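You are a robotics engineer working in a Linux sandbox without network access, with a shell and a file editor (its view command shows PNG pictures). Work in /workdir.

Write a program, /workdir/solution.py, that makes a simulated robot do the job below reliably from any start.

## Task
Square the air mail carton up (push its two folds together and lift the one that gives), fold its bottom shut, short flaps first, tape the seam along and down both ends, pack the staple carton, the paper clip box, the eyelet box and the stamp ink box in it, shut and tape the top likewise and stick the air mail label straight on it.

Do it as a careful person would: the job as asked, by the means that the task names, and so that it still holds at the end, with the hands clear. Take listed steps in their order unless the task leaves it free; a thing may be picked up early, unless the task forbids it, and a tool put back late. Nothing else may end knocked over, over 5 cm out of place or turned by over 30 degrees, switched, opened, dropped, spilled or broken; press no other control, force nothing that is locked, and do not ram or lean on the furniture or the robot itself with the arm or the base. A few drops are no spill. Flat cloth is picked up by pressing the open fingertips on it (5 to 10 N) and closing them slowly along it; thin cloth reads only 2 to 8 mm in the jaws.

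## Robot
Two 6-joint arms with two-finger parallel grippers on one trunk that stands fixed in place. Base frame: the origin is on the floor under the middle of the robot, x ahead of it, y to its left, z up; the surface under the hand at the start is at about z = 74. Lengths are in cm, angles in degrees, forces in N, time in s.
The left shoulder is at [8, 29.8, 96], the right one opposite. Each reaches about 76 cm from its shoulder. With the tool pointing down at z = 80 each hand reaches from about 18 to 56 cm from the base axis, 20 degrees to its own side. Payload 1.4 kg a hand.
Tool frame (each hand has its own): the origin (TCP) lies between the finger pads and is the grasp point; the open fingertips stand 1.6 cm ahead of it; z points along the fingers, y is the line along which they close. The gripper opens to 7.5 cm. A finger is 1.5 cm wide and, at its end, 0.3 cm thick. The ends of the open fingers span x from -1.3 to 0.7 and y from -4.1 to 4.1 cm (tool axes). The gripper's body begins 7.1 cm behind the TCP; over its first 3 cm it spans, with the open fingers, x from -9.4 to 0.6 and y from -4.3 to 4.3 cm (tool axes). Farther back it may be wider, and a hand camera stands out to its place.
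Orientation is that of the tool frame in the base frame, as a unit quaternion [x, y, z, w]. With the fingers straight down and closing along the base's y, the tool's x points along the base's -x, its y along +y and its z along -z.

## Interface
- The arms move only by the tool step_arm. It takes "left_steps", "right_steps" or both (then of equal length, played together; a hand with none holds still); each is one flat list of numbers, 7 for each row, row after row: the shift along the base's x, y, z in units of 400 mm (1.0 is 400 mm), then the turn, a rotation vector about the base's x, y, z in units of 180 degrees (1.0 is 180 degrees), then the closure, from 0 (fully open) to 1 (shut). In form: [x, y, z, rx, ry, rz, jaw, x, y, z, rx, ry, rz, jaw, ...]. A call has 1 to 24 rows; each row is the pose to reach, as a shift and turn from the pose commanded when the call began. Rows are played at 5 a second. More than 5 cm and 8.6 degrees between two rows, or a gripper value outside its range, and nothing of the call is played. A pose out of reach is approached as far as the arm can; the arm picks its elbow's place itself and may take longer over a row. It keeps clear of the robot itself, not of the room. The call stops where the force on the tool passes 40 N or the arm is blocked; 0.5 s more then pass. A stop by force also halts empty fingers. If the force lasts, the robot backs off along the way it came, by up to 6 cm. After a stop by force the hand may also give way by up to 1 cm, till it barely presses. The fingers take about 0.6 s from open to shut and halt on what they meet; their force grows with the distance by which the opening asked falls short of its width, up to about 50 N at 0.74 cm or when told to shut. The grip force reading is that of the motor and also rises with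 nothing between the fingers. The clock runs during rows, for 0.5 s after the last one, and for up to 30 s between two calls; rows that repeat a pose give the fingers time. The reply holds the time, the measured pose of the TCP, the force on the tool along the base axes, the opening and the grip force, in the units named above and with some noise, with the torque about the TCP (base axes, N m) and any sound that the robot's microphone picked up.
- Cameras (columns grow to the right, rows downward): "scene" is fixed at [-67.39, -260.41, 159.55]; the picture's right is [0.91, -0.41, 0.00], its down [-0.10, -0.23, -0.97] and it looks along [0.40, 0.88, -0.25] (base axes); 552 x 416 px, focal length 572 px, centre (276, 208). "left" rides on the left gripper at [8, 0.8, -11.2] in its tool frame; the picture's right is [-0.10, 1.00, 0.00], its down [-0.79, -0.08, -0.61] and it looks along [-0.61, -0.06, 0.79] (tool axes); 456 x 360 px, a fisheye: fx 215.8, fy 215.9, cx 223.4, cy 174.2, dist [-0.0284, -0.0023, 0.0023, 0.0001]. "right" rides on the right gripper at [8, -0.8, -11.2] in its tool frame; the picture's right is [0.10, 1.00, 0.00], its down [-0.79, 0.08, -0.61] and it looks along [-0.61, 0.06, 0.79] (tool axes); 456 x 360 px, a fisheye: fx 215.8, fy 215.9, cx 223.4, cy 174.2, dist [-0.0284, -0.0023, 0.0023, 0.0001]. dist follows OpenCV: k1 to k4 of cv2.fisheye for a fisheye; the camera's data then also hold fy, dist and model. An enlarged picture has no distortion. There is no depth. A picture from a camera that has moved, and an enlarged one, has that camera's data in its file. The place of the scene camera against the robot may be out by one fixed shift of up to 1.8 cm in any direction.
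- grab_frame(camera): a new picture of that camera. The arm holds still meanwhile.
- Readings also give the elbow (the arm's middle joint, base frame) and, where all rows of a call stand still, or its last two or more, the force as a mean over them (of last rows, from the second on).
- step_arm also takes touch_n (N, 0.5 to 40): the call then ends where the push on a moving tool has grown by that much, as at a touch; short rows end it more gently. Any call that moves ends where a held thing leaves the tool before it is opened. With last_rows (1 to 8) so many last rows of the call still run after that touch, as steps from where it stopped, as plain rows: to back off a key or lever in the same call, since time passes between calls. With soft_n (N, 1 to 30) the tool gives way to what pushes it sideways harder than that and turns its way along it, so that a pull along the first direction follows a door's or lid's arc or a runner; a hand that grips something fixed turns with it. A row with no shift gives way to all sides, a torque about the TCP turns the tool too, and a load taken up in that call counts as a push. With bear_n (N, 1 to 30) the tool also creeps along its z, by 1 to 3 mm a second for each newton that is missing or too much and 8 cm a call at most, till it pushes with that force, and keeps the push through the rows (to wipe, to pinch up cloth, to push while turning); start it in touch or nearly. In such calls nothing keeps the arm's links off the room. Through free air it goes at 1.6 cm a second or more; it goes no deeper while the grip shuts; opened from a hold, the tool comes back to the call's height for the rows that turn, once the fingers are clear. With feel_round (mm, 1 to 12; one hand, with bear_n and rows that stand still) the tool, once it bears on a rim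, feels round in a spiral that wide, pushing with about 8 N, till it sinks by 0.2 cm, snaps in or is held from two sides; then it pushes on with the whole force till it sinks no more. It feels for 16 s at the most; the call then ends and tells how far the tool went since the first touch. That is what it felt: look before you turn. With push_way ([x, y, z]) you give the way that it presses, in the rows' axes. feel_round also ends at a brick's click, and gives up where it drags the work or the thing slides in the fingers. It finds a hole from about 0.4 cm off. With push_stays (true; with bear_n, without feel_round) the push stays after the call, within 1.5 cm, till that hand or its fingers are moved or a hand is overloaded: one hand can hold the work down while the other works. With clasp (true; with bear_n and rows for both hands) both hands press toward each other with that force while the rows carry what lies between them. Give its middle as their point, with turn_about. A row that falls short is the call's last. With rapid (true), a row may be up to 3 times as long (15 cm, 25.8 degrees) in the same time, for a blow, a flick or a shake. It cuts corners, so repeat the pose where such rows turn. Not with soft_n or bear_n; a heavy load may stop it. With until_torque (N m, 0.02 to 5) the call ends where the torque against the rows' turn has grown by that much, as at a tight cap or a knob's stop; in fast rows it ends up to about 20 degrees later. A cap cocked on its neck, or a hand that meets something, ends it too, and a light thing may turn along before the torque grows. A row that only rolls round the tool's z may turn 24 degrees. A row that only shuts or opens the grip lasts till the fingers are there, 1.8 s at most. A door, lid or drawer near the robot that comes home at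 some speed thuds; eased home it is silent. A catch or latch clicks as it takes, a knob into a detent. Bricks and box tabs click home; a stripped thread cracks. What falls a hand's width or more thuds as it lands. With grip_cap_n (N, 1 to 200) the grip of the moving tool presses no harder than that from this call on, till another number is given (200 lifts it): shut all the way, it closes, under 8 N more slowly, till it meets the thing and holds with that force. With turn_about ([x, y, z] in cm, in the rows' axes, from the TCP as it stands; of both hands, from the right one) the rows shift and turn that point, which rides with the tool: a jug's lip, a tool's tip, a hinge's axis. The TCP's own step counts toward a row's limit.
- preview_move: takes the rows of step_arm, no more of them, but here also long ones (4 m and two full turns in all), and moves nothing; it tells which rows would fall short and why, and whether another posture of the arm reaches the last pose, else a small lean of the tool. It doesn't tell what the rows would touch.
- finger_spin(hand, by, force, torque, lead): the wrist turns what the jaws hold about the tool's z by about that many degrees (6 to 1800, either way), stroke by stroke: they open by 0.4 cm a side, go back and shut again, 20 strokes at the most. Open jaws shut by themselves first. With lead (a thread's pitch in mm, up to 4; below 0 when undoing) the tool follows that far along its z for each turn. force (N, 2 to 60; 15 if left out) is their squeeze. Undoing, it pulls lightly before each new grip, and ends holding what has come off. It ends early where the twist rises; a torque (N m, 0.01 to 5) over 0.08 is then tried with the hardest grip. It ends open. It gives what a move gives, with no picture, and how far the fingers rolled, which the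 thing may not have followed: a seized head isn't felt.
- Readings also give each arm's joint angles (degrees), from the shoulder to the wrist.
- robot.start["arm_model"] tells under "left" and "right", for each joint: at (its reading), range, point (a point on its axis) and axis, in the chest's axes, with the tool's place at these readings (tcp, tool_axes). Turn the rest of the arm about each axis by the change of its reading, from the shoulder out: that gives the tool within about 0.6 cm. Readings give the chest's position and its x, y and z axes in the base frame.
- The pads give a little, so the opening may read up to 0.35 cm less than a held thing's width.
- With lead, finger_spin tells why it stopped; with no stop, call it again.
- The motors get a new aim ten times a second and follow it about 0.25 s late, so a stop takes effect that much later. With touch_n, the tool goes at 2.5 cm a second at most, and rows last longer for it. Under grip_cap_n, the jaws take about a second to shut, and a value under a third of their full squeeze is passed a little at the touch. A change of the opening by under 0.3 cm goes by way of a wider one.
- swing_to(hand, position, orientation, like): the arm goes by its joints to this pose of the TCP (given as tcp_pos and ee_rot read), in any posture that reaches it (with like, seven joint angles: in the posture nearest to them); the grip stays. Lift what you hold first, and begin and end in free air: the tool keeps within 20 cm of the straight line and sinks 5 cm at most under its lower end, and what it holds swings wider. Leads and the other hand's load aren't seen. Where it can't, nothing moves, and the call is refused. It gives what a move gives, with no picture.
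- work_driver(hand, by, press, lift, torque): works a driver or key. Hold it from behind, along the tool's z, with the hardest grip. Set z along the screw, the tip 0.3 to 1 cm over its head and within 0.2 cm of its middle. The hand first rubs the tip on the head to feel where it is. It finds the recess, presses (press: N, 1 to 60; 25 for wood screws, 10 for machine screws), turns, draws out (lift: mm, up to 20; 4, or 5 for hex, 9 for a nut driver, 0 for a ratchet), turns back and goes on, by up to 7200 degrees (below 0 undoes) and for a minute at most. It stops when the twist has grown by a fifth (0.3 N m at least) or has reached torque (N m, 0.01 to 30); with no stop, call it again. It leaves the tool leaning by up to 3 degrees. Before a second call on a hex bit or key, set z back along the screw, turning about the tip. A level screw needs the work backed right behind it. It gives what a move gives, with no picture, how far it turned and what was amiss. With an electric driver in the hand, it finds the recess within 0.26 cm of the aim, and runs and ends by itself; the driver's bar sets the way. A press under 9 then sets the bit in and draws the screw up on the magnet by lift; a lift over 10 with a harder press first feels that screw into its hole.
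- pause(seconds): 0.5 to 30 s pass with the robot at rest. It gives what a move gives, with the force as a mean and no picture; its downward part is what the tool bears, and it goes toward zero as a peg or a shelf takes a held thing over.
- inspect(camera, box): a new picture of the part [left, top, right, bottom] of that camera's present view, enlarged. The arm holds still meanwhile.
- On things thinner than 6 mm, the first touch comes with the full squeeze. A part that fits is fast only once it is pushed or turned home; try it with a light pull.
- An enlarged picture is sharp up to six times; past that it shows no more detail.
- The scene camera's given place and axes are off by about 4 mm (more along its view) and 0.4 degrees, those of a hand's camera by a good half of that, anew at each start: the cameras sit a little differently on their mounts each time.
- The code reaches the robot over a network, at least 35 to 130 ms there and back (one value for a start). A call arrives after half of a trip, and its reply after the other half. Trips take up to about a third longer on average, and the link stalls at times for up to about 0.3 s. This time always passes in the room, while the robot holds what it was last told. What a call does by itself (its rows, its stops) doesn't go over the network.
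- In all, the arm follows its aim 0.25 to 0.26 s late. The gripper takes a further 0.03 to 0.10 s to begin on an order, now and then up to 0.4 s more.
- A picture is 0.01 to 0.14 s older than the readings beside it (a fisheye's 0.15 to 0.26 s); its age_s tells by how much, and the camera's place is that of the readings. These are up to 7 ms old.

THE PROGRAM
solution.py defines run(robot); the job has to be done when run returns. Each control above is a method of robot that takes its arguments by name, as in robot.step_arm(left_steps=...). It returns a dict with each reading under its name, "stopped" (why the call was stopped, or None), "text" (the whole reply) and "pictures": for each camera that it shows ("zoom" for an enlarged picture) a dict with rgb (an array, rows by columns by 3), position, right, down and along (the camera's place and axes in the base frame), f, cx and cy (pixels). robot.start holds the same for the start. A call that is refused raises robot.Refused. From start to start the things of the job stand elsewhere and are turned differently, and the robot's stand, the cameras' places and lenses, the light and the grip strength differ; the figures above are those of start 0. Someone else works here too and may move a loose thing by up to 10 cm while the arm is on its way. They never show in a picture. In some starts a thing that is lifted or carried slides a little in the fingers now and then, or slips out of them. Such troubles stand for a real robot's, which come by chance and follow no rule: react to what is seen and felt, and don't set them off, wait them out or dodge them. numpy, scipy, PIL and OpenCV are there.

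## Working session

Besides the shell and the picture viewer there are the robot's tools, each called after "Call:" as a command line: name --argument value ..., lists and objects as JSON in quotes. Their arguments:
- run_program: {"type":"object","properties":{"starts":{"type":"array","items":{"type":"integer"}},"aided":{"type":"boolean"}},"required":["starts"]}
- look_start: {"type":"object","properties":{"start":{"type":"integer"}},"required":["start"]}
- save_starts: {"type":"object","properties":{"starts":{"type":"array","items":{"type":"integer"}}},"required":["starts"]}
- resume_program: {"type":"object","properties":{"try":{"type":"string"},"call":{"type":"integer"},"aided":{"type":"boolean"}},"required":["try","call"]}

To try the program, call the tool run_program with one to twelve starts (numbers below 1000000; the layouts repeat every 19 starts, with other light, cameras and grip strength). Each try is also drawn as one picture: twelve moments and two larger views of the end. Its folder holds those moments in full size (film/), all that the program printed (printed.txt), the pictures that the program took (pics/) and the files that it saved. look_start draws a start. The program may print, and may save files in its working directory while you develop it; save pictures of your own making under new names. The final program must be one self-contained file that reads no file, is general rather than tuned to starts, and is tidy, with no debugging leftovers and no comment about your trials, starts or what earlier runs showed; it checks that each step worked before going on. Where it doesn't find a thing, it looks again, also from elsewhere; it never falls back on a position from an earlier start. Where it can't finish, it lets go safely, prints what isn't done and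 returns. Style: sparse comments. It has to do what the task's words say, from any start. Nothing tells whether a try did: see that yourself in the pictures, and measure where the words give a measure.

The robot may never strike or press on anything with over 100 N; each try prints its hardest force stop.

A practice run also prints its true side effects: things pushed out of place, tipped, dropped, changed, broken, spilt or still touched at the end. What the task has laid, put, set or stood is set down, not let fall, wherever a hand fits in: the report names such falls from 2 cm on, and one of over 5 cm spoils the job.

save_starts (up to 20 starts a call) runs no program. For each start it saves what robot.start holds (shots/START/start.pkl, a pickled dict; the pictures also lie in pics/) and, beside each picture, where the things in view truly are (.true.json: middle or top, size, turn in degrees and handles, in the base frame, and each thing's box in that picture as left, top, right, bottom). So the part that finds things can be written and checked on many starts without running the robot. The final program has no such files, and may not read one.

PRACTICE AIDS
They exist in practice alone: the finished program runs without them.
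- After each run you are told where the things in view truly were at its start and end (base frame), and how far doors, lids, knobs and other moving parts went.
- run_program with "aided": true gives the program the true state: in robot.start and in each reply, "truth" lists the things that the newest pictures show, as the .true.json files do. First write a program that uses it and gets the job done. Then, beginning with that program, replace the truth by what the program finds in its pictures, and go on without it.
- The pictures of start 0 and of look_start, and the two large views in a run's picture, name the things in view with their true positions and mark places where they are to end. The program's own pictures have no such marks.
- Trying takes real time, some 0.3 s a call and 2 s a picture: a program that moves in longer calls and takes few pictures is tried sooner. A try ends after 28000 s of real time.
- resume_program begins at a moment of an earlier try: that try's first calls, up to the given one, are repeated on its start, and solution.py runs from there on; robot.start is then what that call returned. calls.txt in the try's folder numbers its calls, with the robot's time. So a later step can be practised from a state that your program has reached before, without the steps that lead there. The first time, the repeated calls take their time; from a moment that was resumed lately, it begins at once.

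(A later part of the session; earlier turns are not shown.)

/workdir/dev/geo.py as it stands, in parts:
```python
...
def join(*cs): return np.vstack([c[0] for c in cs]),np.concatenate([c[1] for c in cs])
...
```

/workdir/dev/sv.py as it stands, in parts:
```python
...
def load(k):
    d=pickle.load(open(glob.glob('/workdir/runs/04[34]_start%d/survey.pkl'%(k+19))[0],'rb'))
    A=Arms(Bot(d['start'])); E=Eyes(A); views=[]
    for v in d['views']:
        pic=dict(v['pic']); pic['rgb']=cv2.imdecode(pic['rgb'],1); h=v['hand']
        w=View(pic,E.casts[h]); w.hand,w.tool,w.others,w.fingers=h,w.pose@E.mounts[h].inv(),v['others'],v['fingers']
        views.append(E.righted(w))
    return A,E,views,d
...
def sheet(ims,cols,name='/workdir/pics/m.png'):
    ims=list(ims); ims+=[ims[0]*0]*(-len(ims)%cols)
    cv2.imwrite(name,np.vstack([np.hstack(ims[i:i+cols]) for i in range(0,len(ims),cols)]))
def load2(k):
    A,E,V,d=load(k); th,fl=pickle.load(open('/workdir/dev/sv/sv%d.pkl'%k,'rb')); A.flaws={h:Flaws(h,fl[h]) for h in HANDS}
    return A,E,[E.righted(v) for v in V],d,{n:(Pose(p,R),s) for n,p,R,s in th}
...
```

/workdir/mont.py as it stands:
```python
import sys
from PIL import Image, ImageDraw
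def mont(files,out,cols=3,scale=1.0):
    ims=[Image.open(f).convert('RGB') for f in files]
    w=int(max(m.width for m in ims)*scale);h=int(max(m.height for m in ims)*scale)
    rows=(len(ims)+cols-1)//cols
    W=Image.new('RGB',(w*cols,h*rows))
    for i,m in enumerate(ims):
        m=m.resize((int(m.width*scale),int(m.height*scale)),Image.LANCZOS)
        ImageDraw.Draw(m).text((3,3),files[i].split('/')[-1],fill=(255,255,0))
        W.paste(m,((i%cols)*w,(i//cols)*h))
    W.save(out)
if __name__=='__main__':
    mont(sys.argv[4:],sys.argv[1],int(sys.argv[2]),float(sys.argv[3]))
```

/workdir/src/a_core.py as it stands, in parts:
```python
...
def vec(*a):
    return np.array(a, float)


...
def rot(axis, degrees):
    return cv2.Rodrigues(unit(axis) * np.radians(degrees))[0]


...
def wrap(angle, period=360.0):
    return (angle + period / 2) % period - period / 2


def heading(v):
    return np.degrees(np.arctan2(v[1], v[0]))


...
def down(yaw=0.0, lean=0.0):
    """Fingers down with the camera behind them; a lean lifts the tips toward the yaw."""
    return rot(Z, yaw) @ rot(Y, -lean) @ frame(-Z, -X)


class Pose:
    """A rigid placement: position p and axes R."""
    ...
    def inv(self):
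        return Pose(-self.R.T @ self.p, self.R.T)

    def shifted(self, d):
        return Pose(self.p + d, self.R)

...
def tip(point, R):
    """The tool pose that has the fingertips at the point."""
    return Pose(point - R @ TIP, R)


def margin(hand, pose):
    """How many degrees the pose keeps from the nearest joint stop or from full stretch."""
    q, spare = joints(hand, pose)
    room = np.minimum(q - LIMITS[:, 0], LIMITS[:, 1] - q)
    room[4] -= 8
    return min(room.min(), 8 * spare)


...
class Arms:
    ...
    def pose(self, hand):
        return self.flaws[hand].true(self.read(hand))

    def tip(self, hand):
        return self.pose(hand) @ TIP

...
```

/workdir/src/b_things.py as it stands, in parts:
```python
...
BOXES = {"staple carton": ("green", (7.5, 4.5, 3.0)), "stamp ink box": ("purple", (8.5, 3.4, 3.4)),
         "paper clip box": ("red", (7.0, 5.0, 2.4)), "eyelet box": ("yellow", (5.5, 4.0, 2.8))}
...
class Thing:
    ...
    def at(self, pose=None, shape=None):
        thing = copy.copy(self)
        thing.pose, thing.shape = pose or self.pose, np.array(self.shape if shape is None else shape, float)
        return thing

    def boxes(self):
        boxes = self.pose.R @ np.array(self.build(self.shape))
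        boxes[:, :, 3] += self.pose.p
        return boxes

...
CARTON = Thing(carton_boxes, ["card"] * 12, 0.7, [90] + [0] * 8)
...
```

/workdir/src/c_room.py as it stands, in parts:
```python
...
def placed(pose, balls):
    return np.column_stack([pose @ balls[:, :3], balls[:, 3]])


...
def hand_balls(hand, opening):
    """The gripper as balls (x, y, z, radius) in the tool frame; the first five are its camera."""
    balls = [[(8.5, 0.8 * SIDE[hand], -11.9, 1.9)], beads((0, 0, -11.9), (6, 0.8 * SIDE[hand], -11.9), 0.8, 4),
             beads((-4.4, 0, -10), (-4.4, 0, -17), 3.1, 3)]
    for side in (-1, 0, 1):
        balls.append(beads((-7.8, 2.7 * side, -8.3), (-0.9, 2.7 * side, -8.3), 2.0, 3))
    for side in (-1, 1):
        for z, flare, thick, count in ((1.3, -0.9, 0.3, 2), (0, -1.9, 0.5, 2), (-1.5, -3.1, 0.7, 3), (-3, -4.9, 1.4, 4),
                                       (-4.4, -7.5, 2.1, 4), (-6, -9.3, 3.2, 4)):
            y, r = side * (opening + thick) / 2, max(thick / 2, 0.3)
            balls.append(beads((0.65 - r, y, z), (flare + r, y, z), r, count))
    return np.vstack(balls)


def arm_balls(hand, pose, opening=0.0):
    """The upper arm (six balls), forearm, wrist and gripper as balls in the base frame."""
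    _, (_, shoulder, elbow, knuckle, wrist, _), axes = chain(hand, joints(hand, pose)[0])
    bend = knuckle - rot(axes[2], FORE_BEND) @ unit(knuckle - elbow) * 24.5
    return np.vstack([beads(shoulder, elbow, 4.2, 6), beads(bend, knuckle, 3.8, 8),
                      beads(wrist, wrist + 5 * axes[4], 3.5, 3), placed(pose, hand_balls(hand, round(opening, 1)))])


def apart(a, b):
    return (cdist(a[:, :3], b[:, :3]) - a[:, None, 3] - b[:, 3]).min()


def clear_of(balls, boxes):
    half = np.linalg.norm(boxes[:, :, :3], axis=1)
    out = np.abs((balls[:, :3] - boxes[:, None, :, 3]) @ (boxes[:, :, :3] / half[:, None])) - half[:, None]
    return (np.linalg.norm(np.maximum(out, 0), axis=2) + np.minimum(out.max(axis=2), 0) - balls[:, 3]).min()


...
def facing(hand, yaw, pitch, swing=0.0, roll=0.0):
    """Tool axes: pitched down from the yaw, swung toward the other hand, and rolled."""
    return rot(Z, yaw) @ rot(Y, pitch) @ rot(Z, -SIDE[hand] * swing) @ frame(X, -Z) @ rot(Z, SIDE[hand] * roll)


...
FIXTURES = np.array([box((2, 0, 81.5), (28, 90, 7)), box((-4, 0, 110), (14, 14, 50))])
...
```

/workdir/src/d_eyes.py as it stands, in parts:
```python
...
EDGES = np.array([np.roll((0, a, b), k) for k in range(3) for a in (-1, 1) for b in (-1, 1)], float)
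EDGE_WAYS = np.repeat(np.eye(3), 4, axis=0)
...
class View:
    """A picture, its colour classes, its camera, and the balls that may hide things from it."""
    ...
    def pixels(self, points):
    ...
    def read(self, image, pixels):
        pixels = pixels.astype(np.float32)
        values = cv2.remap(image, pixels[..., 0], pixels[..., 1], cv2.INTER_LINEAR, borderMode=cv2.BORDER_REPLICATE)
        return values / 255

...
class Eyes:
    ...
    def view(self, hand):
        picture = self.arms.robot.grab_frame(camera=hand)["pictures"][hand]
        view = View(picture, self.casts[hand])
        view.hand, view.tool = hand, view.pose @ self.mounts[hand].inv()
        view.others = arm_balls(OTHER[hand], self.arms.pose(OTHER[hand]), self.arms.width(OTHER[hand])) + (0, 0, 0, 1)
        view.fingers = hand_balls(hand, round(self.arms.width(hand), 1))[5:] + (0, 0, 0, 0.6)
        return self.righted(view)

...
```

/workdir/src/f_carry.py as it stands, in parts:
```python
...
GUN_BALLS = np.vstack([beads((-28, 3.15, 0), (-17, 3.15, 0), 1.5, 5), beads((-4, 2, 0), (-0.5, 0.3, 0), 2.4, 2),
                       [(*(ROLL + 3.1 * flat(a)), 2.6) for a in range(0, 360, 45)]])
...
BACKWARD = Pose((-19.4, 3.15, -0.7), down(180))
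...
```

View /workdir/pics/m.png

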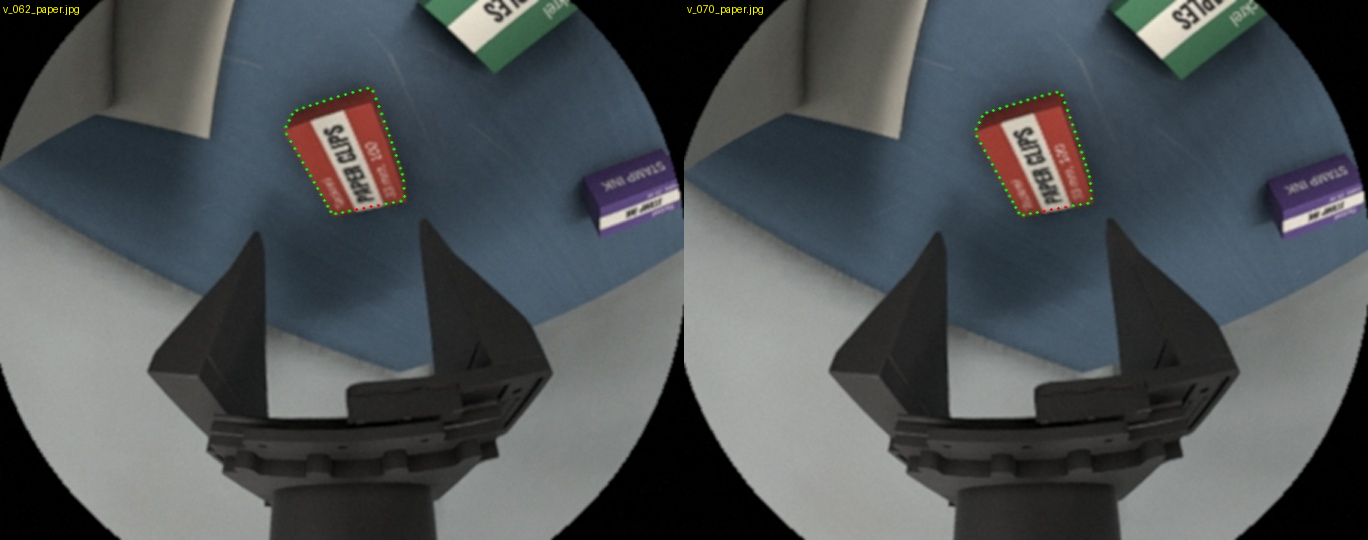

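```bash
cd /workdir; grep -n "eyelet\|draw_near" runs/045_start47/log.txt | head -30 | cut -c1-170; grep -n "draw_near" runs/045_start5*/log.txt | head -12 | cut -c1-170; cat > /tmp/p.py <<'E'
exec(open('/workdir/dev/sv.py').read())
for k in range(19):
    A,E,V,d,F=load2(k)
    print(k,' '.join('%s(%.0f %.0f|%.0f)'%(n[:5],*F[n][0].p[:2],wrap(heading(F[n][0].R[:,0]),180)) for n in BOXES))
E
python3 /tmp/p.py
```

```text
18:[26] SEE eyelet box (74.0 23.1 74.0) hd 2  ERR(0.1 0.1 0.0)(-0.0 0.0 -0.5)
63:[73] ~draw_near:14 | l (72.7 22.7 83.2) e(-0.1 0.1 0.4) F(-2 0 1) w0.0  
64:[74] SEE eyelet box (73.9 23.0 74.0) hd 3  0.88/36 ERR(0.0 0.0 0.0)(-0.0 0.0 0.4)
65:[75] draw_near:16 | l (72.7 22.5 77.4) e(-0.0 -0.0 0.6) F(-3 0 6) w0.0  
66:[76] draw_near:16 | l (62.5 24.2 74.7) e(-1.3 0.0 -2.0) r(0 3 -0) F(4 -1 1) w0.0  
67:[77] draw_near:17 | l (63.9 24.1 83.5) e(-0.0 -0.1 -0.3) F(0 0 -1) w0.0  
68:[78] ~draw_near:19 | l (29.6 31.7 99.5) e(-0.0 0.0 -0.0) F(0 -1 -0) w0.0  
69:[79] SEE eyelet box (66.1 24.5 74.0) hd 3 UNSURE 0.62/10 0.69/11 0.56/9 0.56/9 ERR(-7.9 1.6 0.0)(-0.0 0.0 0.4)
70:[80] ~draw_near:19 | l (28.4 36.0 100.4) e(-0.0 -0.0 -0.1) F(-2 -1 -2) w0.0  
71:[81] SEE eyelet box (66.1 24.5 74.0) hd 3 UNSURE 0.62/10 0.69/11 0.56/9 0.56/9 ERR(-7.9 1.6 0.0)(-0.0 0.0 0.4)
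72:[82] ~draw_near:19 | l (38.9 33.9 105.6) e(-0.1 -0.1 -0.1) F(-1 1 -2) w0.0  
73:[83] SEE eyelet box (73.9 22.9 74.0) hd -1  0.80/24 ERR(-0.1 0.0 0.0)(-0.0 0.0 -3.7)
74:[84] ~draw_near:14 | l (72.5 22.6 83.1) e(-0.2 0.0 0.3) F(-4 1 1) w0.0  
75:[85] SEE eyelet box (74.0 23.0 74.0) hd 4  0.88/37 ERR(0.0 0.1 0.0)(-0.0 0.0 0.9)
76:[86] draw_near:16 | l (72.7 22.5 77.4) e(-0.1 -0.0 0.6) F(-1 1 5) w0.0  
77:[87] draw_near:16 | l (62.5 24.2 74.7) e(-1.4 0.1 -2.0) r(-0 3 -0) F(4 -0 1) w0.0  
78:[88] draw_near:17 | l (63.9 24.1 83.6) e(-0.1 -0.0 -0.2) F(0 -0 -2) w0.0  
79:[89] ~draw_near:19 | l (29.6 31.7 99.5) e(0.0 0.0 -0.0) F(2 0 0) w0.0  
80:[90] SEE eyelet box (66.2 24.5 74.0) hd 4 UNSURE 0.56/9 0.62/10 0.56/9 0.47/7 ERR(-7.9 1.6 0.0)(-0.0 0.0 0.9)
81:[91] ~draw_near:19 | l (28.4 36.0 100.3) e(-0.1 -0.0 -0.1) F(-1 -1 -0) w0.0  
82:[92] SEE eyelet box (66.2 24.5 74.0) hd 4 UNSURE 0.56/9 0.62/10 0.56/9 0.47/7 ERR(-7.9 1.6 0.0)(-0.0 0.0 0.9)
83:[93] ~draw_near:19 | l (38.9 34.0 105.6) e(-0.0 -0.0 -0.1) F(-0 1 -1) w0.0  
84:[94] SEE eyelet box (74.1 22.9 74.0) hd -0  0.67/20 ERR(0.0 -0.0 0.0)(-0.0 0.0 -3.1)
85:[95] ~draw_near:14 | l (72.8 22.5 83.0) e(-0.2 -0.0 0.2) F(-3 0 0) w0.0  
86:[96] SEE eyelet box (74.2 23.1 74.0) hd 4  0.88/37 ERR(0.1 0.2 0.0)(-0.0 0.0 0.6)
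87:[97] draw_near:16 | l (72.9 22.4 77.3) e(-0.1 -0.2 0.5) F(-5 1 7) w0.0  
88:[98] draw_near:16 | l (62.6 24.2 74.7) e(-1.4 0.0 -2.0) r(0 4 -0) F(5 -1 1) w0.0  
89:[99] draw_near:17 | l (64.1 24.0 83.5) e(0.0 -0.2 -0.3) F(0 0 -1) w0.0  
90:[100] ~draw_near:19 | l (29.5 31.7 99.5) e(-0.1 -0.0 -0.0) F(0 -0 1) w0.0  
91:[101] SEE eyelet box (66.3 24.5 74.0) hd 4 UNSURE 0.62/10 0.75/12 0.56/9 0.50/8 ERR(-7.8 1.6 0.0)(-0.0 0.0 0.6)
runs/045_start52/log.txt:44:[52] ~draw_near:14 | l (67.9 33.0 84.2) e(0.4 -0.3 0.8) F(-2 0 1) w0.0  
runs/045_start52/log.txt:46:[54] draw_near:16 | l (67.5 33.0 78.4) e(-0.0 -0.2 0.9) F(-1 2 7) w0.0  
runs/045_start52/log.txt:47:[55] draw_near:16 | l (59.3 31.7 78.2) e(0.8 -0.1 0.8) F(3 0 6) w0.0  
runs/045_start52/log.txt:48:[56] draw_near:17 | l (58.5 31.8 84.2) e(-0.1 -0.1 -0.2) F(0 0 -0) w0.0  
runs/045_start52/log.txt:49:[57] ~draw_near:19 | l (29.6 31.8 99.5) e(-0.0 0.1 -0.1) F(2 -0 2) w0.0  
runs/045_start54/log.txt:55:[64] ~draw_near:14 | l (67.5 19.1 83.8) e(-0.2 -0.2 0.4) F(-1 -0 -0) w0.0  
runs/045_start54/log.txt:57:[66] draw_near:16 | l (67.9 18.9 77.8) e(-0.2 -0.1 0.4) F(0 1 7) w0.0  
runs/045_start54/log.txt:58:[67] draw_near:16 | l (60.2 22.5 77.7) e(0.4 -0.0 0.3) F(2 -2 4) w0.0  
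runs/045_start54/log.txt:59:[68] draw_near:17 | l (59.5 22.6 83.9) e(-0.2 0.1 -0.5) F(-0 0 -2) w0.0  
runs/045_start54/log.txt:60:[69] ~draw_near:19 | l (29.6 31.6 99.6) e(-0.0 -0.0 0.0) F(0 -0 1) w0.0  
runs/045_start54/log.txt:62:[71] ~draw_near:19 | l (28.4 36.1 100.4) e(-0.1 0.1 -0.0) F(-2 -0 -2) w0.0  
0 stapl(49 24|24) stamp(58 34|-83) paper(36 45|45) eyele(49 42|-83)
1 stapl(22 43|59) stamp(47 36|45) paper(33 41|62) eyele(50 23|55)
2 stapl(38 28|-22) stamp(67 34|-3) paper(44 42|88) eyele(53 30|8)
3 stapl(56 45|-69) stamp(64 28|-1) paper(35 42|-31) eyele(32 27|-87)
4 stapl(28 50|-51) stamp(51 47|44) paper(37 53|-67) eyele(51 35|44)
5 stapl(46 37|-84) stamp(37 46|-72) paper(24 38|-6) eyele(47 24|83)
6 stapl(34 25|38) stamp(46 52|-15) paper(60 36|60) eyele(28 35|-79)
7 stapl(29 23|-3) stamp(43 36|-28) paper(56 39|-51) eyele(46 26|-31)
8 stapl(43 45|5) stamp(28 37|-61) paper(58 35|2) eyele(63 20|20)
9 stapl(46 19|28) stamp(48 48|73) paper(61 26|8) eyele(74 23|2)
10 stapl(38 48|80) stamp(54 53|-78) paper(68 44|76) eyele(53 24|16)
11 stapl(47 2|55) stamp(51 14|-87) paper(47 25|45) eyele(41 41|-14)
12 stapl(25 46|-9) stamp(58 15|15) paper(31 33|-9) eyele(40 27|-85)
13 stapl(24 32|-45) stamp(55 22|-3) paper(44 42|27) eyele(42 30|89)
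14 stapl(40 34|-42) stamp(68 35|54) paper(48 51|-18) eyele(57 41|-27)
15 stapl(55 35|36) stamp(41 41|-22) paper(24 31|-63) eyele(35 26|-20)
16 stapl(63 29|-1) stamp(67 17|90) paper(49 22|11) eyele(55 41|-85)
17 stapl(30 16|84) stamp(38 29|-50) paper(56 34|9) eyele(42 15|74)
18 stapl(43 22|88) stamp(58 41|2) paper(59 28|-49) eyele(54 9|60)
```

```bash
cd /workdir; cat > dev/pack2.py <<'E'
exec(open('/workdir/dev/sv.py').read())
from scipy.optimize import minimize
spot=vec(float(sys.argv[1]),float(sys.argv[2]),79.24)
C=CARTON.at(Pose(spot,rot(Z,90)),[90,90,90,90,90,0,0,0,0]); B=C.boxes(); walls=B[0::3]; flaps=B[2::3]
L=Pose((*spot[:2],74.7),rot(Z,90))
def state(name,x,y,lean,tilt,off,h):
    l,w,ht=BOXES[name][1]
    grip=tip(vec(off,0,h),down(0,lean))
    P=L@Pose((x,y,abs(np.sin(np.radians(tilt)))*w/2),rot(X,tilt)@rot(Z,180))
    H=P@grip; b=arm_balls('left',H,w+.6)
    return H,b
np.set_printoptions(precision=1)
for name,x,y in (("staple carton",2.7,2.0),("staple carton",2.7,2.6),("paper clip box",-5.2,2.0),("paper clip box",-5.2,2.8),("eyelet box",-5,-2.8),("eyelet box",-5,-3.6),("stamp ink box",3,-2.5),("stamp ink box",3,-3.1),("staple carton",5,2.4),("stamp ink box",5,-2.7)):
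    l,w,ht=BOXES[name][1]; res=[]
    for lean in range(-20,31,5):
      for tilt in range(0,21,4):
        for off in np.linspace(-(l/2-1.3),l/2-1.3,7):
            t=tilt*np.sign(y); H,b=state(name,x,y,lean,t,off,ht-1.6)
            cw,cf,cm,m=clear_of(b[17:],walls),clear_of(b[17:],flaps),clear_of(b[6:17],flaps),min(margin('left',H),margin('left',H.shifted(12*Z)))
            res.append((min(cw,cf+.2,cm+.3,m/20)-.015*tilt-.005*abs(lean),lean,t,round(off,1),'wall %.1f flap %.1f motor %.1f margin %.0f cam %.1f'%(cw,cf,cm,m,clear_of(b[17:22],B))))
    res.sort(reverse=True); print(name,x,y); [print('   %.2f'%r[0],*r[1:]) for r in res[:3]]
E
python3 dev/pack2.py 42 2
```

```text
staple carton 2.7 2.0
   0.06 5 8.0 -1.6 wall 0.6 flap 0.0 motor 0.2 margin 10 cam 0.0
   -0.02 10 8.0 -2.4 wall 0.6 flap -0.0 motor 0.5 margin 15 cam -0.0
   -0.15 25 8.0 2.4 wall 0.5 flap -0.1 motor 0.9 margin 27 cam -0.1
staple carton 2.7 2.6
   -0.18 5 8.0 -1.6 wall -0.0 flap -0.1 motor 0.6 margin 11 cam 0.0
   -0.19 10 12.0 -2.4 wall 0.7 flap -0.0 motor -0.3 margin 10 cam -0.0
   -0.21 10 8.0 -2.4 wall -0.0 flap -0.1 motor 0.8 margin 16 cam -0.0
paper clip box -5.2 2.0
   -0.04 20 8.0 -0.7 wall 0.2 flap -0.0 motor 0.7 margin 20 cam 0.3
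   -0.09 25 8.0 0.0 wall 0.2 flap 0.1 motor 0.8 margin 26 cam 0.2
   -0.15 30 8.0 0.7 wall 0.1 flap 0.3 motor 0.7 margin 32 cam 0.2
paper clip box -5.2 2.8
   -0.28 20 12.0 -0.7 wall 0.0 flap -0.0 motor 0.2 margin 14 cam 0.3
   -0.34 15 12.0 -1.5 wall -0.1 flap -0.1 motor 0.0 margin 8 cam 0.4
   -0.34 25 12.0 0.0 wall -0.0 flap -0.0 motor 0.2 margin 21 cam 0.2
eyelet box -5 -2.8
   -0.05 30 -12.0 1.0 wall 0.3 flap 0.2 motor 2.8 margin 53 cam 0.3
   -0.05 15 -12.0 -1.4 wall 0.2 flap 0.1 motor 3.0 margin 37 cam 0.3
   -0.10 25 -12.0 0.0 wall 0.2 flap 0.0 motor 2.9 margin 47 cam 0.0
eyelet box -5 -3.6
   -0.11 30 -16.0 1.0 wall 0.3 flap 0.2 motor 2.3 margin 57 cam 0.3
   -0.16 25 -16.0 0.0 wall 0.2 flap 0.0 motor 2.3 margin 52 cam 0.0
   -0.17 30 -20.0 1.0 wall 0.3 flap 0.2 motor 1.0 margin 63 cam 0.3
stamp ink box 3 -2.5
   0.17 -5 -8.0 3.0 wall 0.5 flap 0.1 motor 0.3 margin 8 cam 1.1
   0.13 -5 -8.0 2.0 wall 0.5 flap 0.1 motor 0.8 margin 10 cam 0.1
   0.11 -5 -12.0 3.0 wall 0.5 flap 0.1 motor 0.4 margin 15 cam 1.1
stamp ink box 3 -3.1
   0.11 -5 -12.0 3.0 wall 0.5 flap 0.1 motor 0.4 margin 14 cam 1.1
   0.07 -5 -12.0 2.0 wall 0.6 flap 0.1 motor 0.9 margin 16 cam 0.1
   0.05 -5 -16.0 3.0 wall 0.4 flap 0.1 motor 0.4 margin 21 cam 1.1
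staple carton 5 2.4
   0.04 0 8.0 -2.4 wall 0.2 flap -0.0 motor 0.1 margin 9 cam -0.0
   -0.09 5 8.0 0.8 wall 0.2 flap -0.1 motor 0.5 margin 10 cam -0.1
   -0.10 -5 8.0 -1.6 wall 0.0 flap -0.0 motor -0.2 margin 4 cam -0.0
stamp ink box 5 -2.7
   -0.01 -10 -8.0 -3.0 wall 0.2 flap -0.0 motor 0.3 margin 17 cam -0.0
   -0.07 -10 -12.0 -3.0 wall 0.8 flap -0.0 motor 1.5 margin 22 cam -0.0
   -0.07 15 -8.0 -1.0 wall 0.5 flap -0.1 motor 2.2 margin 37 cam -0.1
```

```bash
cd /workdir; sed -i 's/res.append((min(cw,cf+.2,cm+.3,m\/20)/res.append((min(cw,cf+.2,cm+.3,m\/20,10.5-(L.inv()@b[17,:3])[0]-1.9)/' dev/pack2.py; python3 dev/pack2.py 42 2 | head -32; python3 dev/pack2.py 42 6 | head -32
```

```text
staple carton 2.7 2.0
   -0.24 -5 4.0 1.6 wall -0.2 flap -0.1 motor -0.0 margin -0 cam 0.0
   -0.37 -5 4.0 2.4 wall -0.2 flap -0.1 motor -0.6 margin -3 cam 0.9
   -0.41 0 4.0 2.4 wall -0.1 flap -0.3 motor 1.0 margin 5 cam -0.3
staple carton 2.7 2.6
   -0.47 0 8.0 2.4 wall -0.0 flap -0.3 motor 0.5 margin -2 cam -0.3
   -0.53 -5 8.0 1.6 wall -0.2 flap -0.1 motor -0.2 margin -8 cam 0.0
   -0.70 -10 8.0 0.0 wall -0.3 flap -0.3 motor -0.5 margin -11 cam -0.3
paper clip box -5.2 2.0
   -0.04 20 8.0 -0.7 wall 0.2 flap -0.0 motor 0.7 margin 20 cam 0.3
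   -0.09 25 8.0 0.0 wall 0.2 flap 0.1 motor 0.8 margin 26 cam 0.2
   -0.15 30 8.0 0.7 wall 0.1 flap 0.3 motor 0.7 margin 32 cam 0.2
paper clip box -5.2 2.8
   -0.28 20 12.0 -0.7 wall 0.0 flap -0.0 motor 0.2 margin 14 cam 0.3
   -0.34 15 12.0 -1.5 wall -0.1 flap -0.1 motor 0.0 margin 8 cam 0.4
   -0.34 25 12.0 0.0 wall -0.0 flap -0.0 motor 0.2 margin 21 cam 0.2
eyelet box -5 -2.8
   -0.05 30 -12.0 1.0 wall 0.3 flap 0.2 motor 2.8 margin 53 cam 0.3
   -0.05 15 -12.0 -1.4 wall 0.2 flap 0.1 motor 3.0 margin 37 cam 0.3
   -0.11 30 -16.0 1.0 wall 0.3 flap 0.2 motor 1.5 margin 58 cam 0.3
eyelet box -5 -3.6
   -0.11 30 -16.0 1.0 wall 0.3 flap 0.2 motor 2.3 margin 57 cam 0.3
   -0.17 30 -20.0 1.0 wall 0.3 flap 0.2 motor 1.0 margin 63 cam 0.3
   -0.20 15 -16.0 -1.4 wall 0.1 flap 0.1 motor 2.4 margin 42 cam 0.3
stamp ink box 3 -2.5
   0.17 -5 -8.0 3.0 wall 0.5 flap 0.1 motor 0.3 margin 8 cam 1.1
   0.11 -5 -12.0 3.0 wall 0.5 flap 0.1 motor 0.4 margin 15 cam 1.1
   0.05 -5 -16.0 3.0 wall 0.4 flap 0.1 motor 0.4 margin 22 cam 1.1
stamp ink box 3 -3.1
   0.11 -5 -12.0 3.0 wall 0.5 flap 0.1 motor 0.4 margin 14 cam 1.1
   0.05 -5 -16.0 3.0 wall 0.4 flap 0.1 motor 0.4 margin 21 cam 1.1
   -0.06 -5 -20.0 3.0 wall 0.3 flap 0.1 motor 0.3 margin 27 cam 1.1
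staple carton 2.7 2.0
   -0.24 -5 4.0 2.4 wall -0.2 flap -0.1 motor -0.5 margin 6 cam 0.9
   -0.24 -5 4.0 1.6 wall -0.2 flap -0.1 motor 0.1 margin 7 cam 0.0
   -0.30 -5 8.0 1.6 wall 0.4 flap 0.0 motor -0.5 margin 1 cam 0.0
staple carton 2.7 2.6
   -0.30 -5 8.0 1.6 wall -0.2 flap -0.1 motor 0.0 margin 2 cam 0.0
   -0.45 -5 8.0 2.4 wall -0.2 flap -0.1 motor -0.6 margin 1 cam 0.9
   -0.47 0 8.0 2.4 wall -0.0 flap -0.4 motor 0.4 margin 6 cam -0.4
paper clip box -5.2 2.0
   -0.04 20 8.0 -0.7 wall 0.2 flap -0.0 motor 0.5 margin 23 cam 0.3
   -0.09 25 8.0 0.0 wall 0.2 flap 0.1 motor 0.5 margin 28 cam 0.2
   -0.15 30 8.0 0.7 wall 0.1 flap 0.3 motor 0.4 margin 34 cam 0.2
paper clip box -5.2 2.8
   -0.28 20 12.0 -0.7 wall 0.0 flap -0.0 motor -0.1 margin 18 cam 0.3
   -0.34 15 12.0 -1.5 wall -0.1 flap -0.1 motor -0.2 margin 13 cam 0.4
   -0.34 25 12.0 0.0 wall -0.0 flap -0.0 motor -0.1 margin 23 cam 0.2
eyelet box -5 -2.8
   -0.05 30 -12.0 1.0 wall 0.3 flap 0.2 motor 2.8 margin 54 cam 0.3
   -0.05 15 -12.0 -1.4 wall 0.2 flap 0.1 motor 3.0 margin 40 cam 0.3
   -0.11 30 -16.0 1.0 wall 0.3 flap 0.2 motor 1.5 margin 60 cam 0.3
eyelet box -5 -3.6
   -0.11 30 -16.0 1.0 wall 0.3 flap 0.2 motor 2.3 margin 59 cam 0.3
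   -0.17 30 -20.0 1.0 wall 0.3 flap 0.2 motor 1.0 margin 63 cam 0.3
   -0.20 15 -16.0 -1.4 wall 0.1 flap 0.1 motor 2.4 margin 45 cam 0.3
stamp ink box 3 -2.5
   0.17 -5 -8.0 3.0 wall 0.5 flap 0.1 motor 0.4 margin 16 cam 1.1
   0.11 -5 -12.0 3.0 wall 0.5 flap 0.1 motor 0.5 margin 22 cam 1.1
   0.08 -10 -12.0 1.0 wall 1.0 flap 0.4 motor 0.0 margin 20 cam 0.4
stamp ink box 3 -3.1
   0.11 -10 -12.0 1.0 wall 0.4 flap 0.4 motor 0.0 margin 19 cam 0.4
   0.11 -5 -12.0 3.0 wall 0.5 flap 0.1 motor 0.6 margin 22 cam 1.1
   0.05 -5 -16.0 3.0 wall 0.4 flap 0.1 motor 0.6 margin 28 cam 1.1
```

```bash
cd /workdir; sed -i 's/beads((0, 0, -11.9), (6, 0.8 \* SIDE\[hand\], -11.9), 0.8, 4)/beads((0, 0, -11.9), (6, 0.8 * SIDE[hand], -11.9), 0.9, 5)/; s/the first five are its camera/the first six are its camera/' src/c_room.py; sed -i 's/round(self.arms.width(hand), 1))\[5:\]/round(self.arms.width(hand), 1))[6:]/' src/d_eyes.py; cat > dev/pack3.py <<'E'
exec(open('/workdir/dev/sv.py').read())
from scipy.optimize import minimize
spot=vec(float(sys.argv[1]),float(sys.argv[2]),79.24)
C=CARTON.at(Pose(spot,rot(Z,90)),[90,90,90,90,90,0,0,0,0]); B=C.boxes(); walls=B[0::3]; flaps=B[2::3]
L=Pose((*spot[:2],74.6),rot(Z,90))
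def state(name,x,y,tilt,lean,off):
    l,w,ht=BOXES[name][1]
    grip=tip(vec(off,0,ht-1.7),down(0,lean))
    P=L@Pose((x,y,abs(np.sin(np.radians(tilt)))*w/2),rot(X,tilt)@rot(Z,180))
    H=P@grip; b=arm_balls('left',H,w+.6)
    return H,b
def score(name,x,y,v,show=False):
    l,w,ht=BOXES[name][1]; H,b=state(name,x,y,*v)
    cw,cf,cm,m=clear_of(b[17:],walls),clear_of(b[18:],flaps),clear_of(b[6:17],flaps),min(margin('left',H),margin('left',H.shifted(13*Z)))
    cam=10.5-(L.inv()@b[17,:3])[0]-1.65
    if show: print(name,x,y,'tilt lean off',np.round(v,1),'wall %.2f flap %.2f motor %.1f margin %.0f cam %.2f'%(cw,cf,cm,m,cam))
    return min(cw,cf+.1,cm+.2,m/30,cam-.2)-.01*abs(v[0])-max(abs(v[2])-(l/2-1.4),0)-.02*abs(v[2])
for name,x,y,v0 in (("staple carton",2.3,-2.8,(-10,0,2.3)),("staple carton",2.3,-3.1,(-10,0,2.3)),("paper clip box",-6,2.0,(8,25,-.7)),("paper clip box",-6,1.7,(8,25,-.7)),("eyelet box",-5.6,-3.8,(-16,25,0)),("stamp ink box",2.4,1.9,(3,3,2.8)),("stamp ink box",2.4,2.3,(3,3,2.8))):
    best=max((minimize(lambda v:-score(name,x,y,v),np.array(v0)+np.random.randn(3)*(2,3,.3),method='Nelder-Mead',options=dict(maxfev=200)) for _ in range(4)),key=lambda r:-r.fun)
    score(name,x,y,best.x,True)
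E
python3 dev/pack3.py 42 2 & python3 dev/pack3.py 42 5 > /tmp/b.txt; wait; echo; cat /tmp/b.txt
```

```text
staple carton 2.3 -2.8 tilt lean off [-14.1  -3.9   2. ] wall 0.62 flap 0.52 motor 0.4 margin 19 cam 0.82
staple carton 2.3 -3.1 tilt lean off [-16.  -4.   2.] wall 0.62 flap 0.52 motor 0.4 margin 21 cam 0.82
paper clip box -6 2.0 tilt lean off [ 9.6 30.9  0.1] wall 0.33 flap 0.24 motor 0.1 margin 29 cam 0.58
paper clip box -6 1.7 tilt lean off [ 8.2 35.7  0.9] wall 0.39 flap 0.29 motor 0.2 margin 38 cam 0.86
eyelet box -5.6 -3.8 tilt lean off [-19.6  36.3   1.3] wall 0.50 flap 0.43 motor 1.3 margin 63 cam 0.78
stamp ink box 2.4 1.9 tilt lean off [1.9 0.9 2.8] wall 0.21 flap 0.22 motor 1.0 margin 6 cam 0.39
stamp ink box 2.4 2.3 tilt lean off [3.7 1.2 2.8] wall 0.12 flap 0.12 motor 1.0 margin 3 cam 0.32

staple carton 2.3 -2.8 tilt lean off [-14.4  -4.5   1.9] wall 0.64 flap 0.54 motor 0.4 margin 24 cam 0.84
staple carton 2.3 -3.1 tilt lean off [-16.3  -4.6   1.9] wall 0.64 flap 0.54 motor 0.4 margin 26 cam 0.84
paper clip box -6 2.0 tilt lean off [ 9.1 28.9 -0.2] wall 0.28 flap 0.18 motor 0.1 margin 29 cam 0.53
paper clip box -6 1.7 tilt lean off [ 7.8 32.   0.3] wall 0.37 flap 0.27 motor 0.2 margin 34 cam 0.62
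eyelet box -5.6 -3.8 tilt lean off [-22.8  36.3   1.3] wall 0.54 flap 0.41 motor 0.3 margin 63 cam 0.79
stamp ink box 2.4 1.9 tilt lean off [2.5 0.2 2.8] wall 0.30 flap 0.31 motor 0.9 margin 9 cam 0.50
stamp ink box 2.4 2.3 tilt lean off [4.4 0.7 2.8] wall 0.23 flap 0.23 motor 1.0 margin 7 cam 0.43
```

```bash
cd /workdir; cat > dev/tape2.py <<'E'
exec(open('/workdir/dev/sv.py').read())
UPENDED=np.column_stack([-Z,-X,Y])
def gun_over(lid,a,b,th): return lid@Pose((a,0,b),rot(Y,th)@UPENDED)
def lean_to(yaw,lean,roll): return down(yaw+180,lean)@rot(Z,roll)
held=placed(BACKWARD.inv(),GUN_BALLS)
def R(lid,*k):
    H=gun_over(lid,*k)@BACKWARD
    return margin('right',H),np.vstack([arm_balls('right',H,2),placed(H,held)])
def ev(lid,pin):
    hd=heading(lid.R[:,0])
    first=[R(lid,*k) for k in ((-15,4,0),(-14.5,-4.5,0),(-9,1.3,8),(-2,1.3,10))]
    last=[R(lid,*k) for k in ((9.5,1.3,15),(12.5,1.3,24),(12.8,-1.5,42),(12.2,-6.8,44),(12.2,-6.8,30),(15,-6,40))]
    H=tip(lid@(6.5,0,0),lean_to(hd,42,0)); hb=arm_balls('left',H,7.5)
    P=tip(lid@(*pin[:2],0),lean_to(hd+pin[2],*pin[3:])); pb=arm_balls('left',P,0)
    herd=Pose(lid@(14.2,0,-3.3),down(hd+180,30))@Pose((.5,0,-1.6)); eb=arm_balls('left',herd,7.5)
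    peg=tip(lid@(-13.6,0,-3.3),facing('right',hd-90,62,14,0))
    return (min(m for m,b in first),min(m for m,b in last),margin('left',H),margin('left',P),margin('left',herd),margin('right',peg),
        min(apart(b,hb) for m,b in first),min(apart(b,pb) for m,b in last),min(clear_of(b[6:],FIXTURES) for b in [hb,pb,eb]+[b for m,b in last]))
if __name__=='__main__':
  for z in (91.4,84.5):
    print('z',z,'  mR1 mR2 mHold mPin mHerd mPeg | ap1 ap2 fix')
    for x in (36,40,44):
      for y in (-2,2):
        for hd in (138,146,154):
            print(x,y,hd,' %3.0f %3.0f %3.0f %3.0f %3.0f %3.0f | %.1f %.1f %.1f'%ev(Pose((x,y,z),rot(Z,hd)),(7,-5.6,-45,55,-45)))
E
python3 dev/tape2.py
```

```text
z 91.4   mR1 mR2 mHold mPin mHerd mPeg | ap1 ap2 fix
36 -2 138   39  30  46  30  38  43 | 5.8 3.4 -1.9
36 -2 146   31  28  47  35  40  35 | 5.8 3.4 -2.5
36 -2 154   24  21  50  36  44  27 | 5.8 3.4 -2.5
36 2 138   46  33  40  27  33  44 | 5.8 2.1 -1.9
36 2 146   37  30  41  31  34  36 | 5.8 3.4 -2.5
36 2 154   30  28  43  36  37  26 | 5.8 3.4 -2.5
40 -2 138   38  30  51  29  43  36 | 5.8 3.4 0.9
40 -2 146   31  28  52  34  44  27 | 5.8 3.4 0.7
40 -2 154   24  22  55  40  48   9 | 5.8 3.4 1.5
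40 2 138   44  33  46  27  38  37 | 5.8 2.5 0.7
40 2 146   36  30  46  30  38  23 | 5.8 3.4 0.5
40 2 154   29  28  48  36  41   0 | 5.8 3.4 0.7
44 -2 138   38  30  58  28  50  22 | 5.8 3.4 3.4
44 -2 146   30  28  59  33  50  -2 | 5.8 3.4 3.6
44 -2 154   23  24  61  39  53 -20 | 5.8 3.4 4.7
44 2 138   43  33  53  27  45  16 | 5.8 3.2 3.1
44 2 146   35  30  53  30  44  -8 | 5.8 3.4 3.2
44 2 154   28  28  54  35  46 -28 | 5.8 3.4 3.7
z 84.5   mR1 mR2 mHold mPin mHerd mPeg | ap1 ap2 fix
36 -2 138   29  12  36  30  28  54 | 5.8 3.4 -1.9
36 -2 146   31   7  38  35  31  48 | 5.8 3.4 -2.5
36 -2 154   24   2  41  29  35  40 | 5.8 3.4 -2.5
36 2 138   29  18  30  27  22  55 | 5.8 2.2 -1.9
36 2 146   32  12  31  31  23  49 | 5.8 3.4 -2.5
36 2 154   30   7  33  27  27  40 | 5.8 3.4 -2.5
40 -2 138   32  13  42  29  34  49 | 5.8 3.4 0.9
40 -2 146   31   7  43  34  36  40 | 5.8 3.4 0.7
40 -2 154   24   2  46  38  39  24 | 5.8 3.4 1.5
40 2 138   32  18  36  27  28  50 | 5.8 3.2 0.7
40 2 146   35  12  37  30  29  38 | 5.8 3.4 0.5
40 2 154   29   7  38  36  31  16 | 5.8 3.4 0.7
44 -2 138   35  14  50  28  41  38 | 5.8 3.4 3.4
44 -2 146   30   8  50  33  42  15 | 5.8 3.4 3.6
44 -2 154   23   3  52  39  44  -8 | 5.8 3.4 2.3
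44 2 138   36  19  44  27  36  31 | 5.8 3.4 3.1
44 2 146   35  13  44  30  35   8 | 5.8 3.4 3.1
44 2 154   28   8  45  35  37 -14 | 5.8 3.4 2.3
```

```bash
cd /workdir; cat > /tmp/p.py <<'E'
__name__='x'
exec(open('/workdir/dev/tape2.py').read())
print(np.round(ev(Pose((42.1,3.6,84.5),rot(Z,137)),(6,-5.6,-60,45,-90)),1))
for z in (91.4,84.5):
  lid=Pose((39,1,z),rot(Z,142)); hd=142
  print('hold',clear_of(arm_balls('left',tip(lid@(6.5,0,0),lean_to(hd,42,0)),7.5)[6:],FIXTURES),'pin',clear_of(arm_balls('left',tip(lid@(7,-5.6,0),lean_to(hd-45,55,-45)),0)[6:],FIXTURES))
  C=CARTON.at(Pose(lid@(0,0,-5.24),lid.R),[90,90,90,90,90,52,92,52,92]).boxes()
  for lean in (20,25,30,35,42,50):
    for depth in (2,3.3):
      o=[]
      for out in (10.9,13.4):
        herd=Pose(lid@(out,0,-depth),down(hd+180,lean))@Pose((.5,0,-1.6)); eb=arm_balls('left',herd,7.5)
        o+=[margin('left',herd),clear_of(eb[6:],FIXTURES),clear_of(eb[17:],C)]
      print(z,lean,depth,np.round(o,1))
E
python3 /tmp/p.py
```

```text
[34.  21.3 38.4 31.2 30.5 44.4  5.8 -0.7  1.9]
hold 10.368130250504233 pin 14.187305308911613
91.4 20 2 [49.  11.8 -0.3 49.2 10.   0.9]
91.4 20 3.3 [52.1 11.4 -0.8 50.4  9.5  0.4]
91.4 25 2 [52.2 11.5 -0.2 47.1 10.   1.3]
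91.4 25 3.3 [50.2 10.3 -0.5 44.9  9.5  0.9]
91.4 30 2 [46.5 10.2 -0.2 41.6  9.8  1.8]
91.4 30 3.3 [44.4  9.  -0.4 39.4  8.5  1.4]
91.4 35 2 [40.9  8.8 -0.2 36.3  8.4  2.2]
91.4 35 3.3 [38.8  7.6 -0.4 34.   7.2  1.9]
91.4 42 2 [33.1  6.9 -0.2 28.8  6.5  2.3]
91.4 42 3.3 [31.1  5.6 -0.2 26.5  5.2  2.3]
91.4 50 2 [24.4  4.7 -0.1 20.3  4.3  2.4]
91.4 50 3.3 [22.4  3.5 -0.1 18.1  3.   2.4]
hold 5.289225233385242 pin 11.781041198167381
84.5 20 2 [48.4  6.6 -0.3 42.5  5.7  0.9]
84.5 20 3.3 [47.   5.5 -0.8 41.1  4.5  0.4]
84.5 25 2 [42.6  5.2 -0.2 37.   4.4  1.3]
84.5 25 3.3 [41.2  4.2 -0.5 35.5  3.1  0.9]
84.5 30 2 [36.9  3.9 -0.2 31.4  3.   1.8]
84.5 30 3.3 [35.6  2.9 -0.4 30.   1.8  1.4]
84.5 35 2 [31.3  2.6 -0.2 26.   1.6  2.2]
84.5 35 3.3 [30.   1.8 -0.4 24.5  0.4  1.9]
84.5 42 2 [23.7  1.  -0.2 18.5 -0.3  2.3]
84.5 42 3.3 [22.5  0.6 -0.2 17.1 -1.3  2.3]
84.5 50 2 [15.4  0.3 -0.1 10.3 -1.7  2.4]
84.5 50 3.3 [14.4  0.3 -0.1  9.  -1.7  2.4]
```

```bash
cd /workdir; cat > /tmp/p.py <<'E'
exec(open('/workdir/dev/sv.py').read())
ims=[]
for k in (0,1,11,5,9,14):
    c=pickle.load(open(f'/workdir/shots/{k}/start.pkl','rb'))['pictures']['scene']; print(k,np.round(c['position']))
    v=View(c,(0,0)); im=cv2.convertScaleAbs(c['rgb'][:,:,::-1].copy(),alpha=1.6)
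    for b in FIXTURES:
        for e,w in zip(EDGES,EDGE_WAYS):
            P=np.array([b[:,:3]@(e+t*w)+b[:,3] for t in np.linspace(-1,1,30)]); P=P[(P-v.pose.p)@v.pose.R[:,2]>3]
            if len(P)>1: cv2.polylines(im,[np.clip(v.pixels(P),-3000,3000).astype(np.int32)],False,(0,255,255),1)
    ims.append(cv2.resize(im,(552,416)))
sheet(ims,3)
E
python3 /tmp/p.py
```

```text
0 [ -67. -260.  160.]
1 [  8.  -7. 181.]
11 [ -6.  20. 215.]
5 [ 14. -76. 112.]
9 [ 20. -91. 115.]
14 [  11. -116.  117.]
```

View /workdir/pics/m.png

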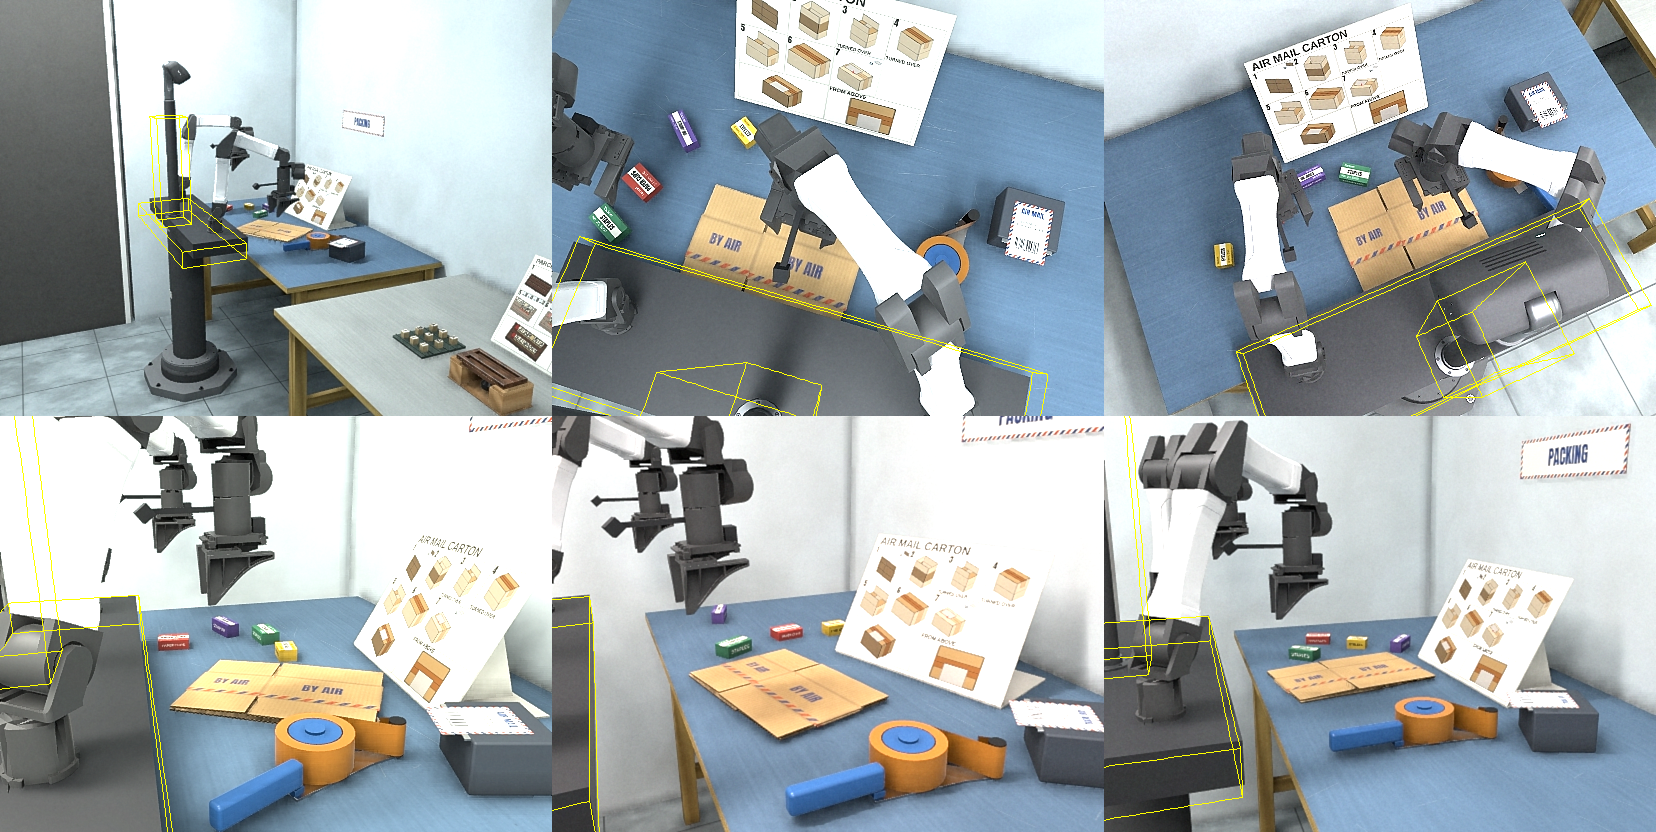

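```bash
cd /workdir; ls runs/041_start42/*.png; cat runs/041_start42/log.txt | cut -c1-200; python3 mont.py pics/m.png 4 0.9 $(ls runs/041_start42/s_*.png | head -12)
```

```text
runs/041_start42/film.png
runs/041_start42/s_345_l.png
runs/041_start42/s_347_l.png
runs/041_start42/s_349_l.png
runs/041_start42/s_352_l.png
runs/041_start42/s_353_r.png
runs/041_start42/s_355_r.png
runs/041_start42/s_357_r.png
runs/041_start42/s_359_s.png
runs/041_start42/s_362_s.png
runs/041_start42/s_363_l.png
runs/041_start42/s_365_end.png
[44.43  3.99 84.92] 81.83
38.16 42.66
55 [44.9, 6.9, 88.7] 82.0 36 [85.1, 92.4]
25 [44.7, 4.9, 86.8] 83.0 22 [84.5, 89.1]
6 [45.0, 4.5, 85.5] 84.0 11 [84.5, 86.6]
[349]  | l (46.0 16.1 94.3) e(-0.2 0.2 0.4) F(-3 1 -1) w3.5 | r (43.6 0.7 86.5) e(-0.0 0.8 0.5) F(-0 1 1) w0.0  lw=87
pressed [45.1, 4.4, 85.5] 84.0 10 [84.5, 86.6]
[352]  | l (44.4 6.5 85.4) e(-0.0 2.4 0.5) r(5 1 3) F(-0 4 9) w3.5 | r (43.7 0.6 86.5) e(0.0 0.8 0.5) F(-0 0 1) w0.0  lw=87
CHECKPOINT pressed call 353 t=709
[355]  | l (44.4 6.4 85.3) e(-0.0 2.3 0.4) r(5 1 2) F(-1 4 8) w3.5 | r (43.7 0.6 86.4) e(-0.0 0.7 -0.1) F(1 1 -1) w1.4  lw=87
out [45.0, 4.2, 84.6] 84.0 0 [84.5, 84.7]
[357]  | l (44.4 6.4 85.3) e(-0.0 2.3 0.4) r(5 0 2) F(-1 5 8) w3.5 | r (43.1 -2.6 86.4) e(-0.1 1.0 -0.1) F(0 1 -1) w1.4  lw=87
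wiped [44.7, 0.0, 84.5] 81.0 0 [84.5, 84.6]
```

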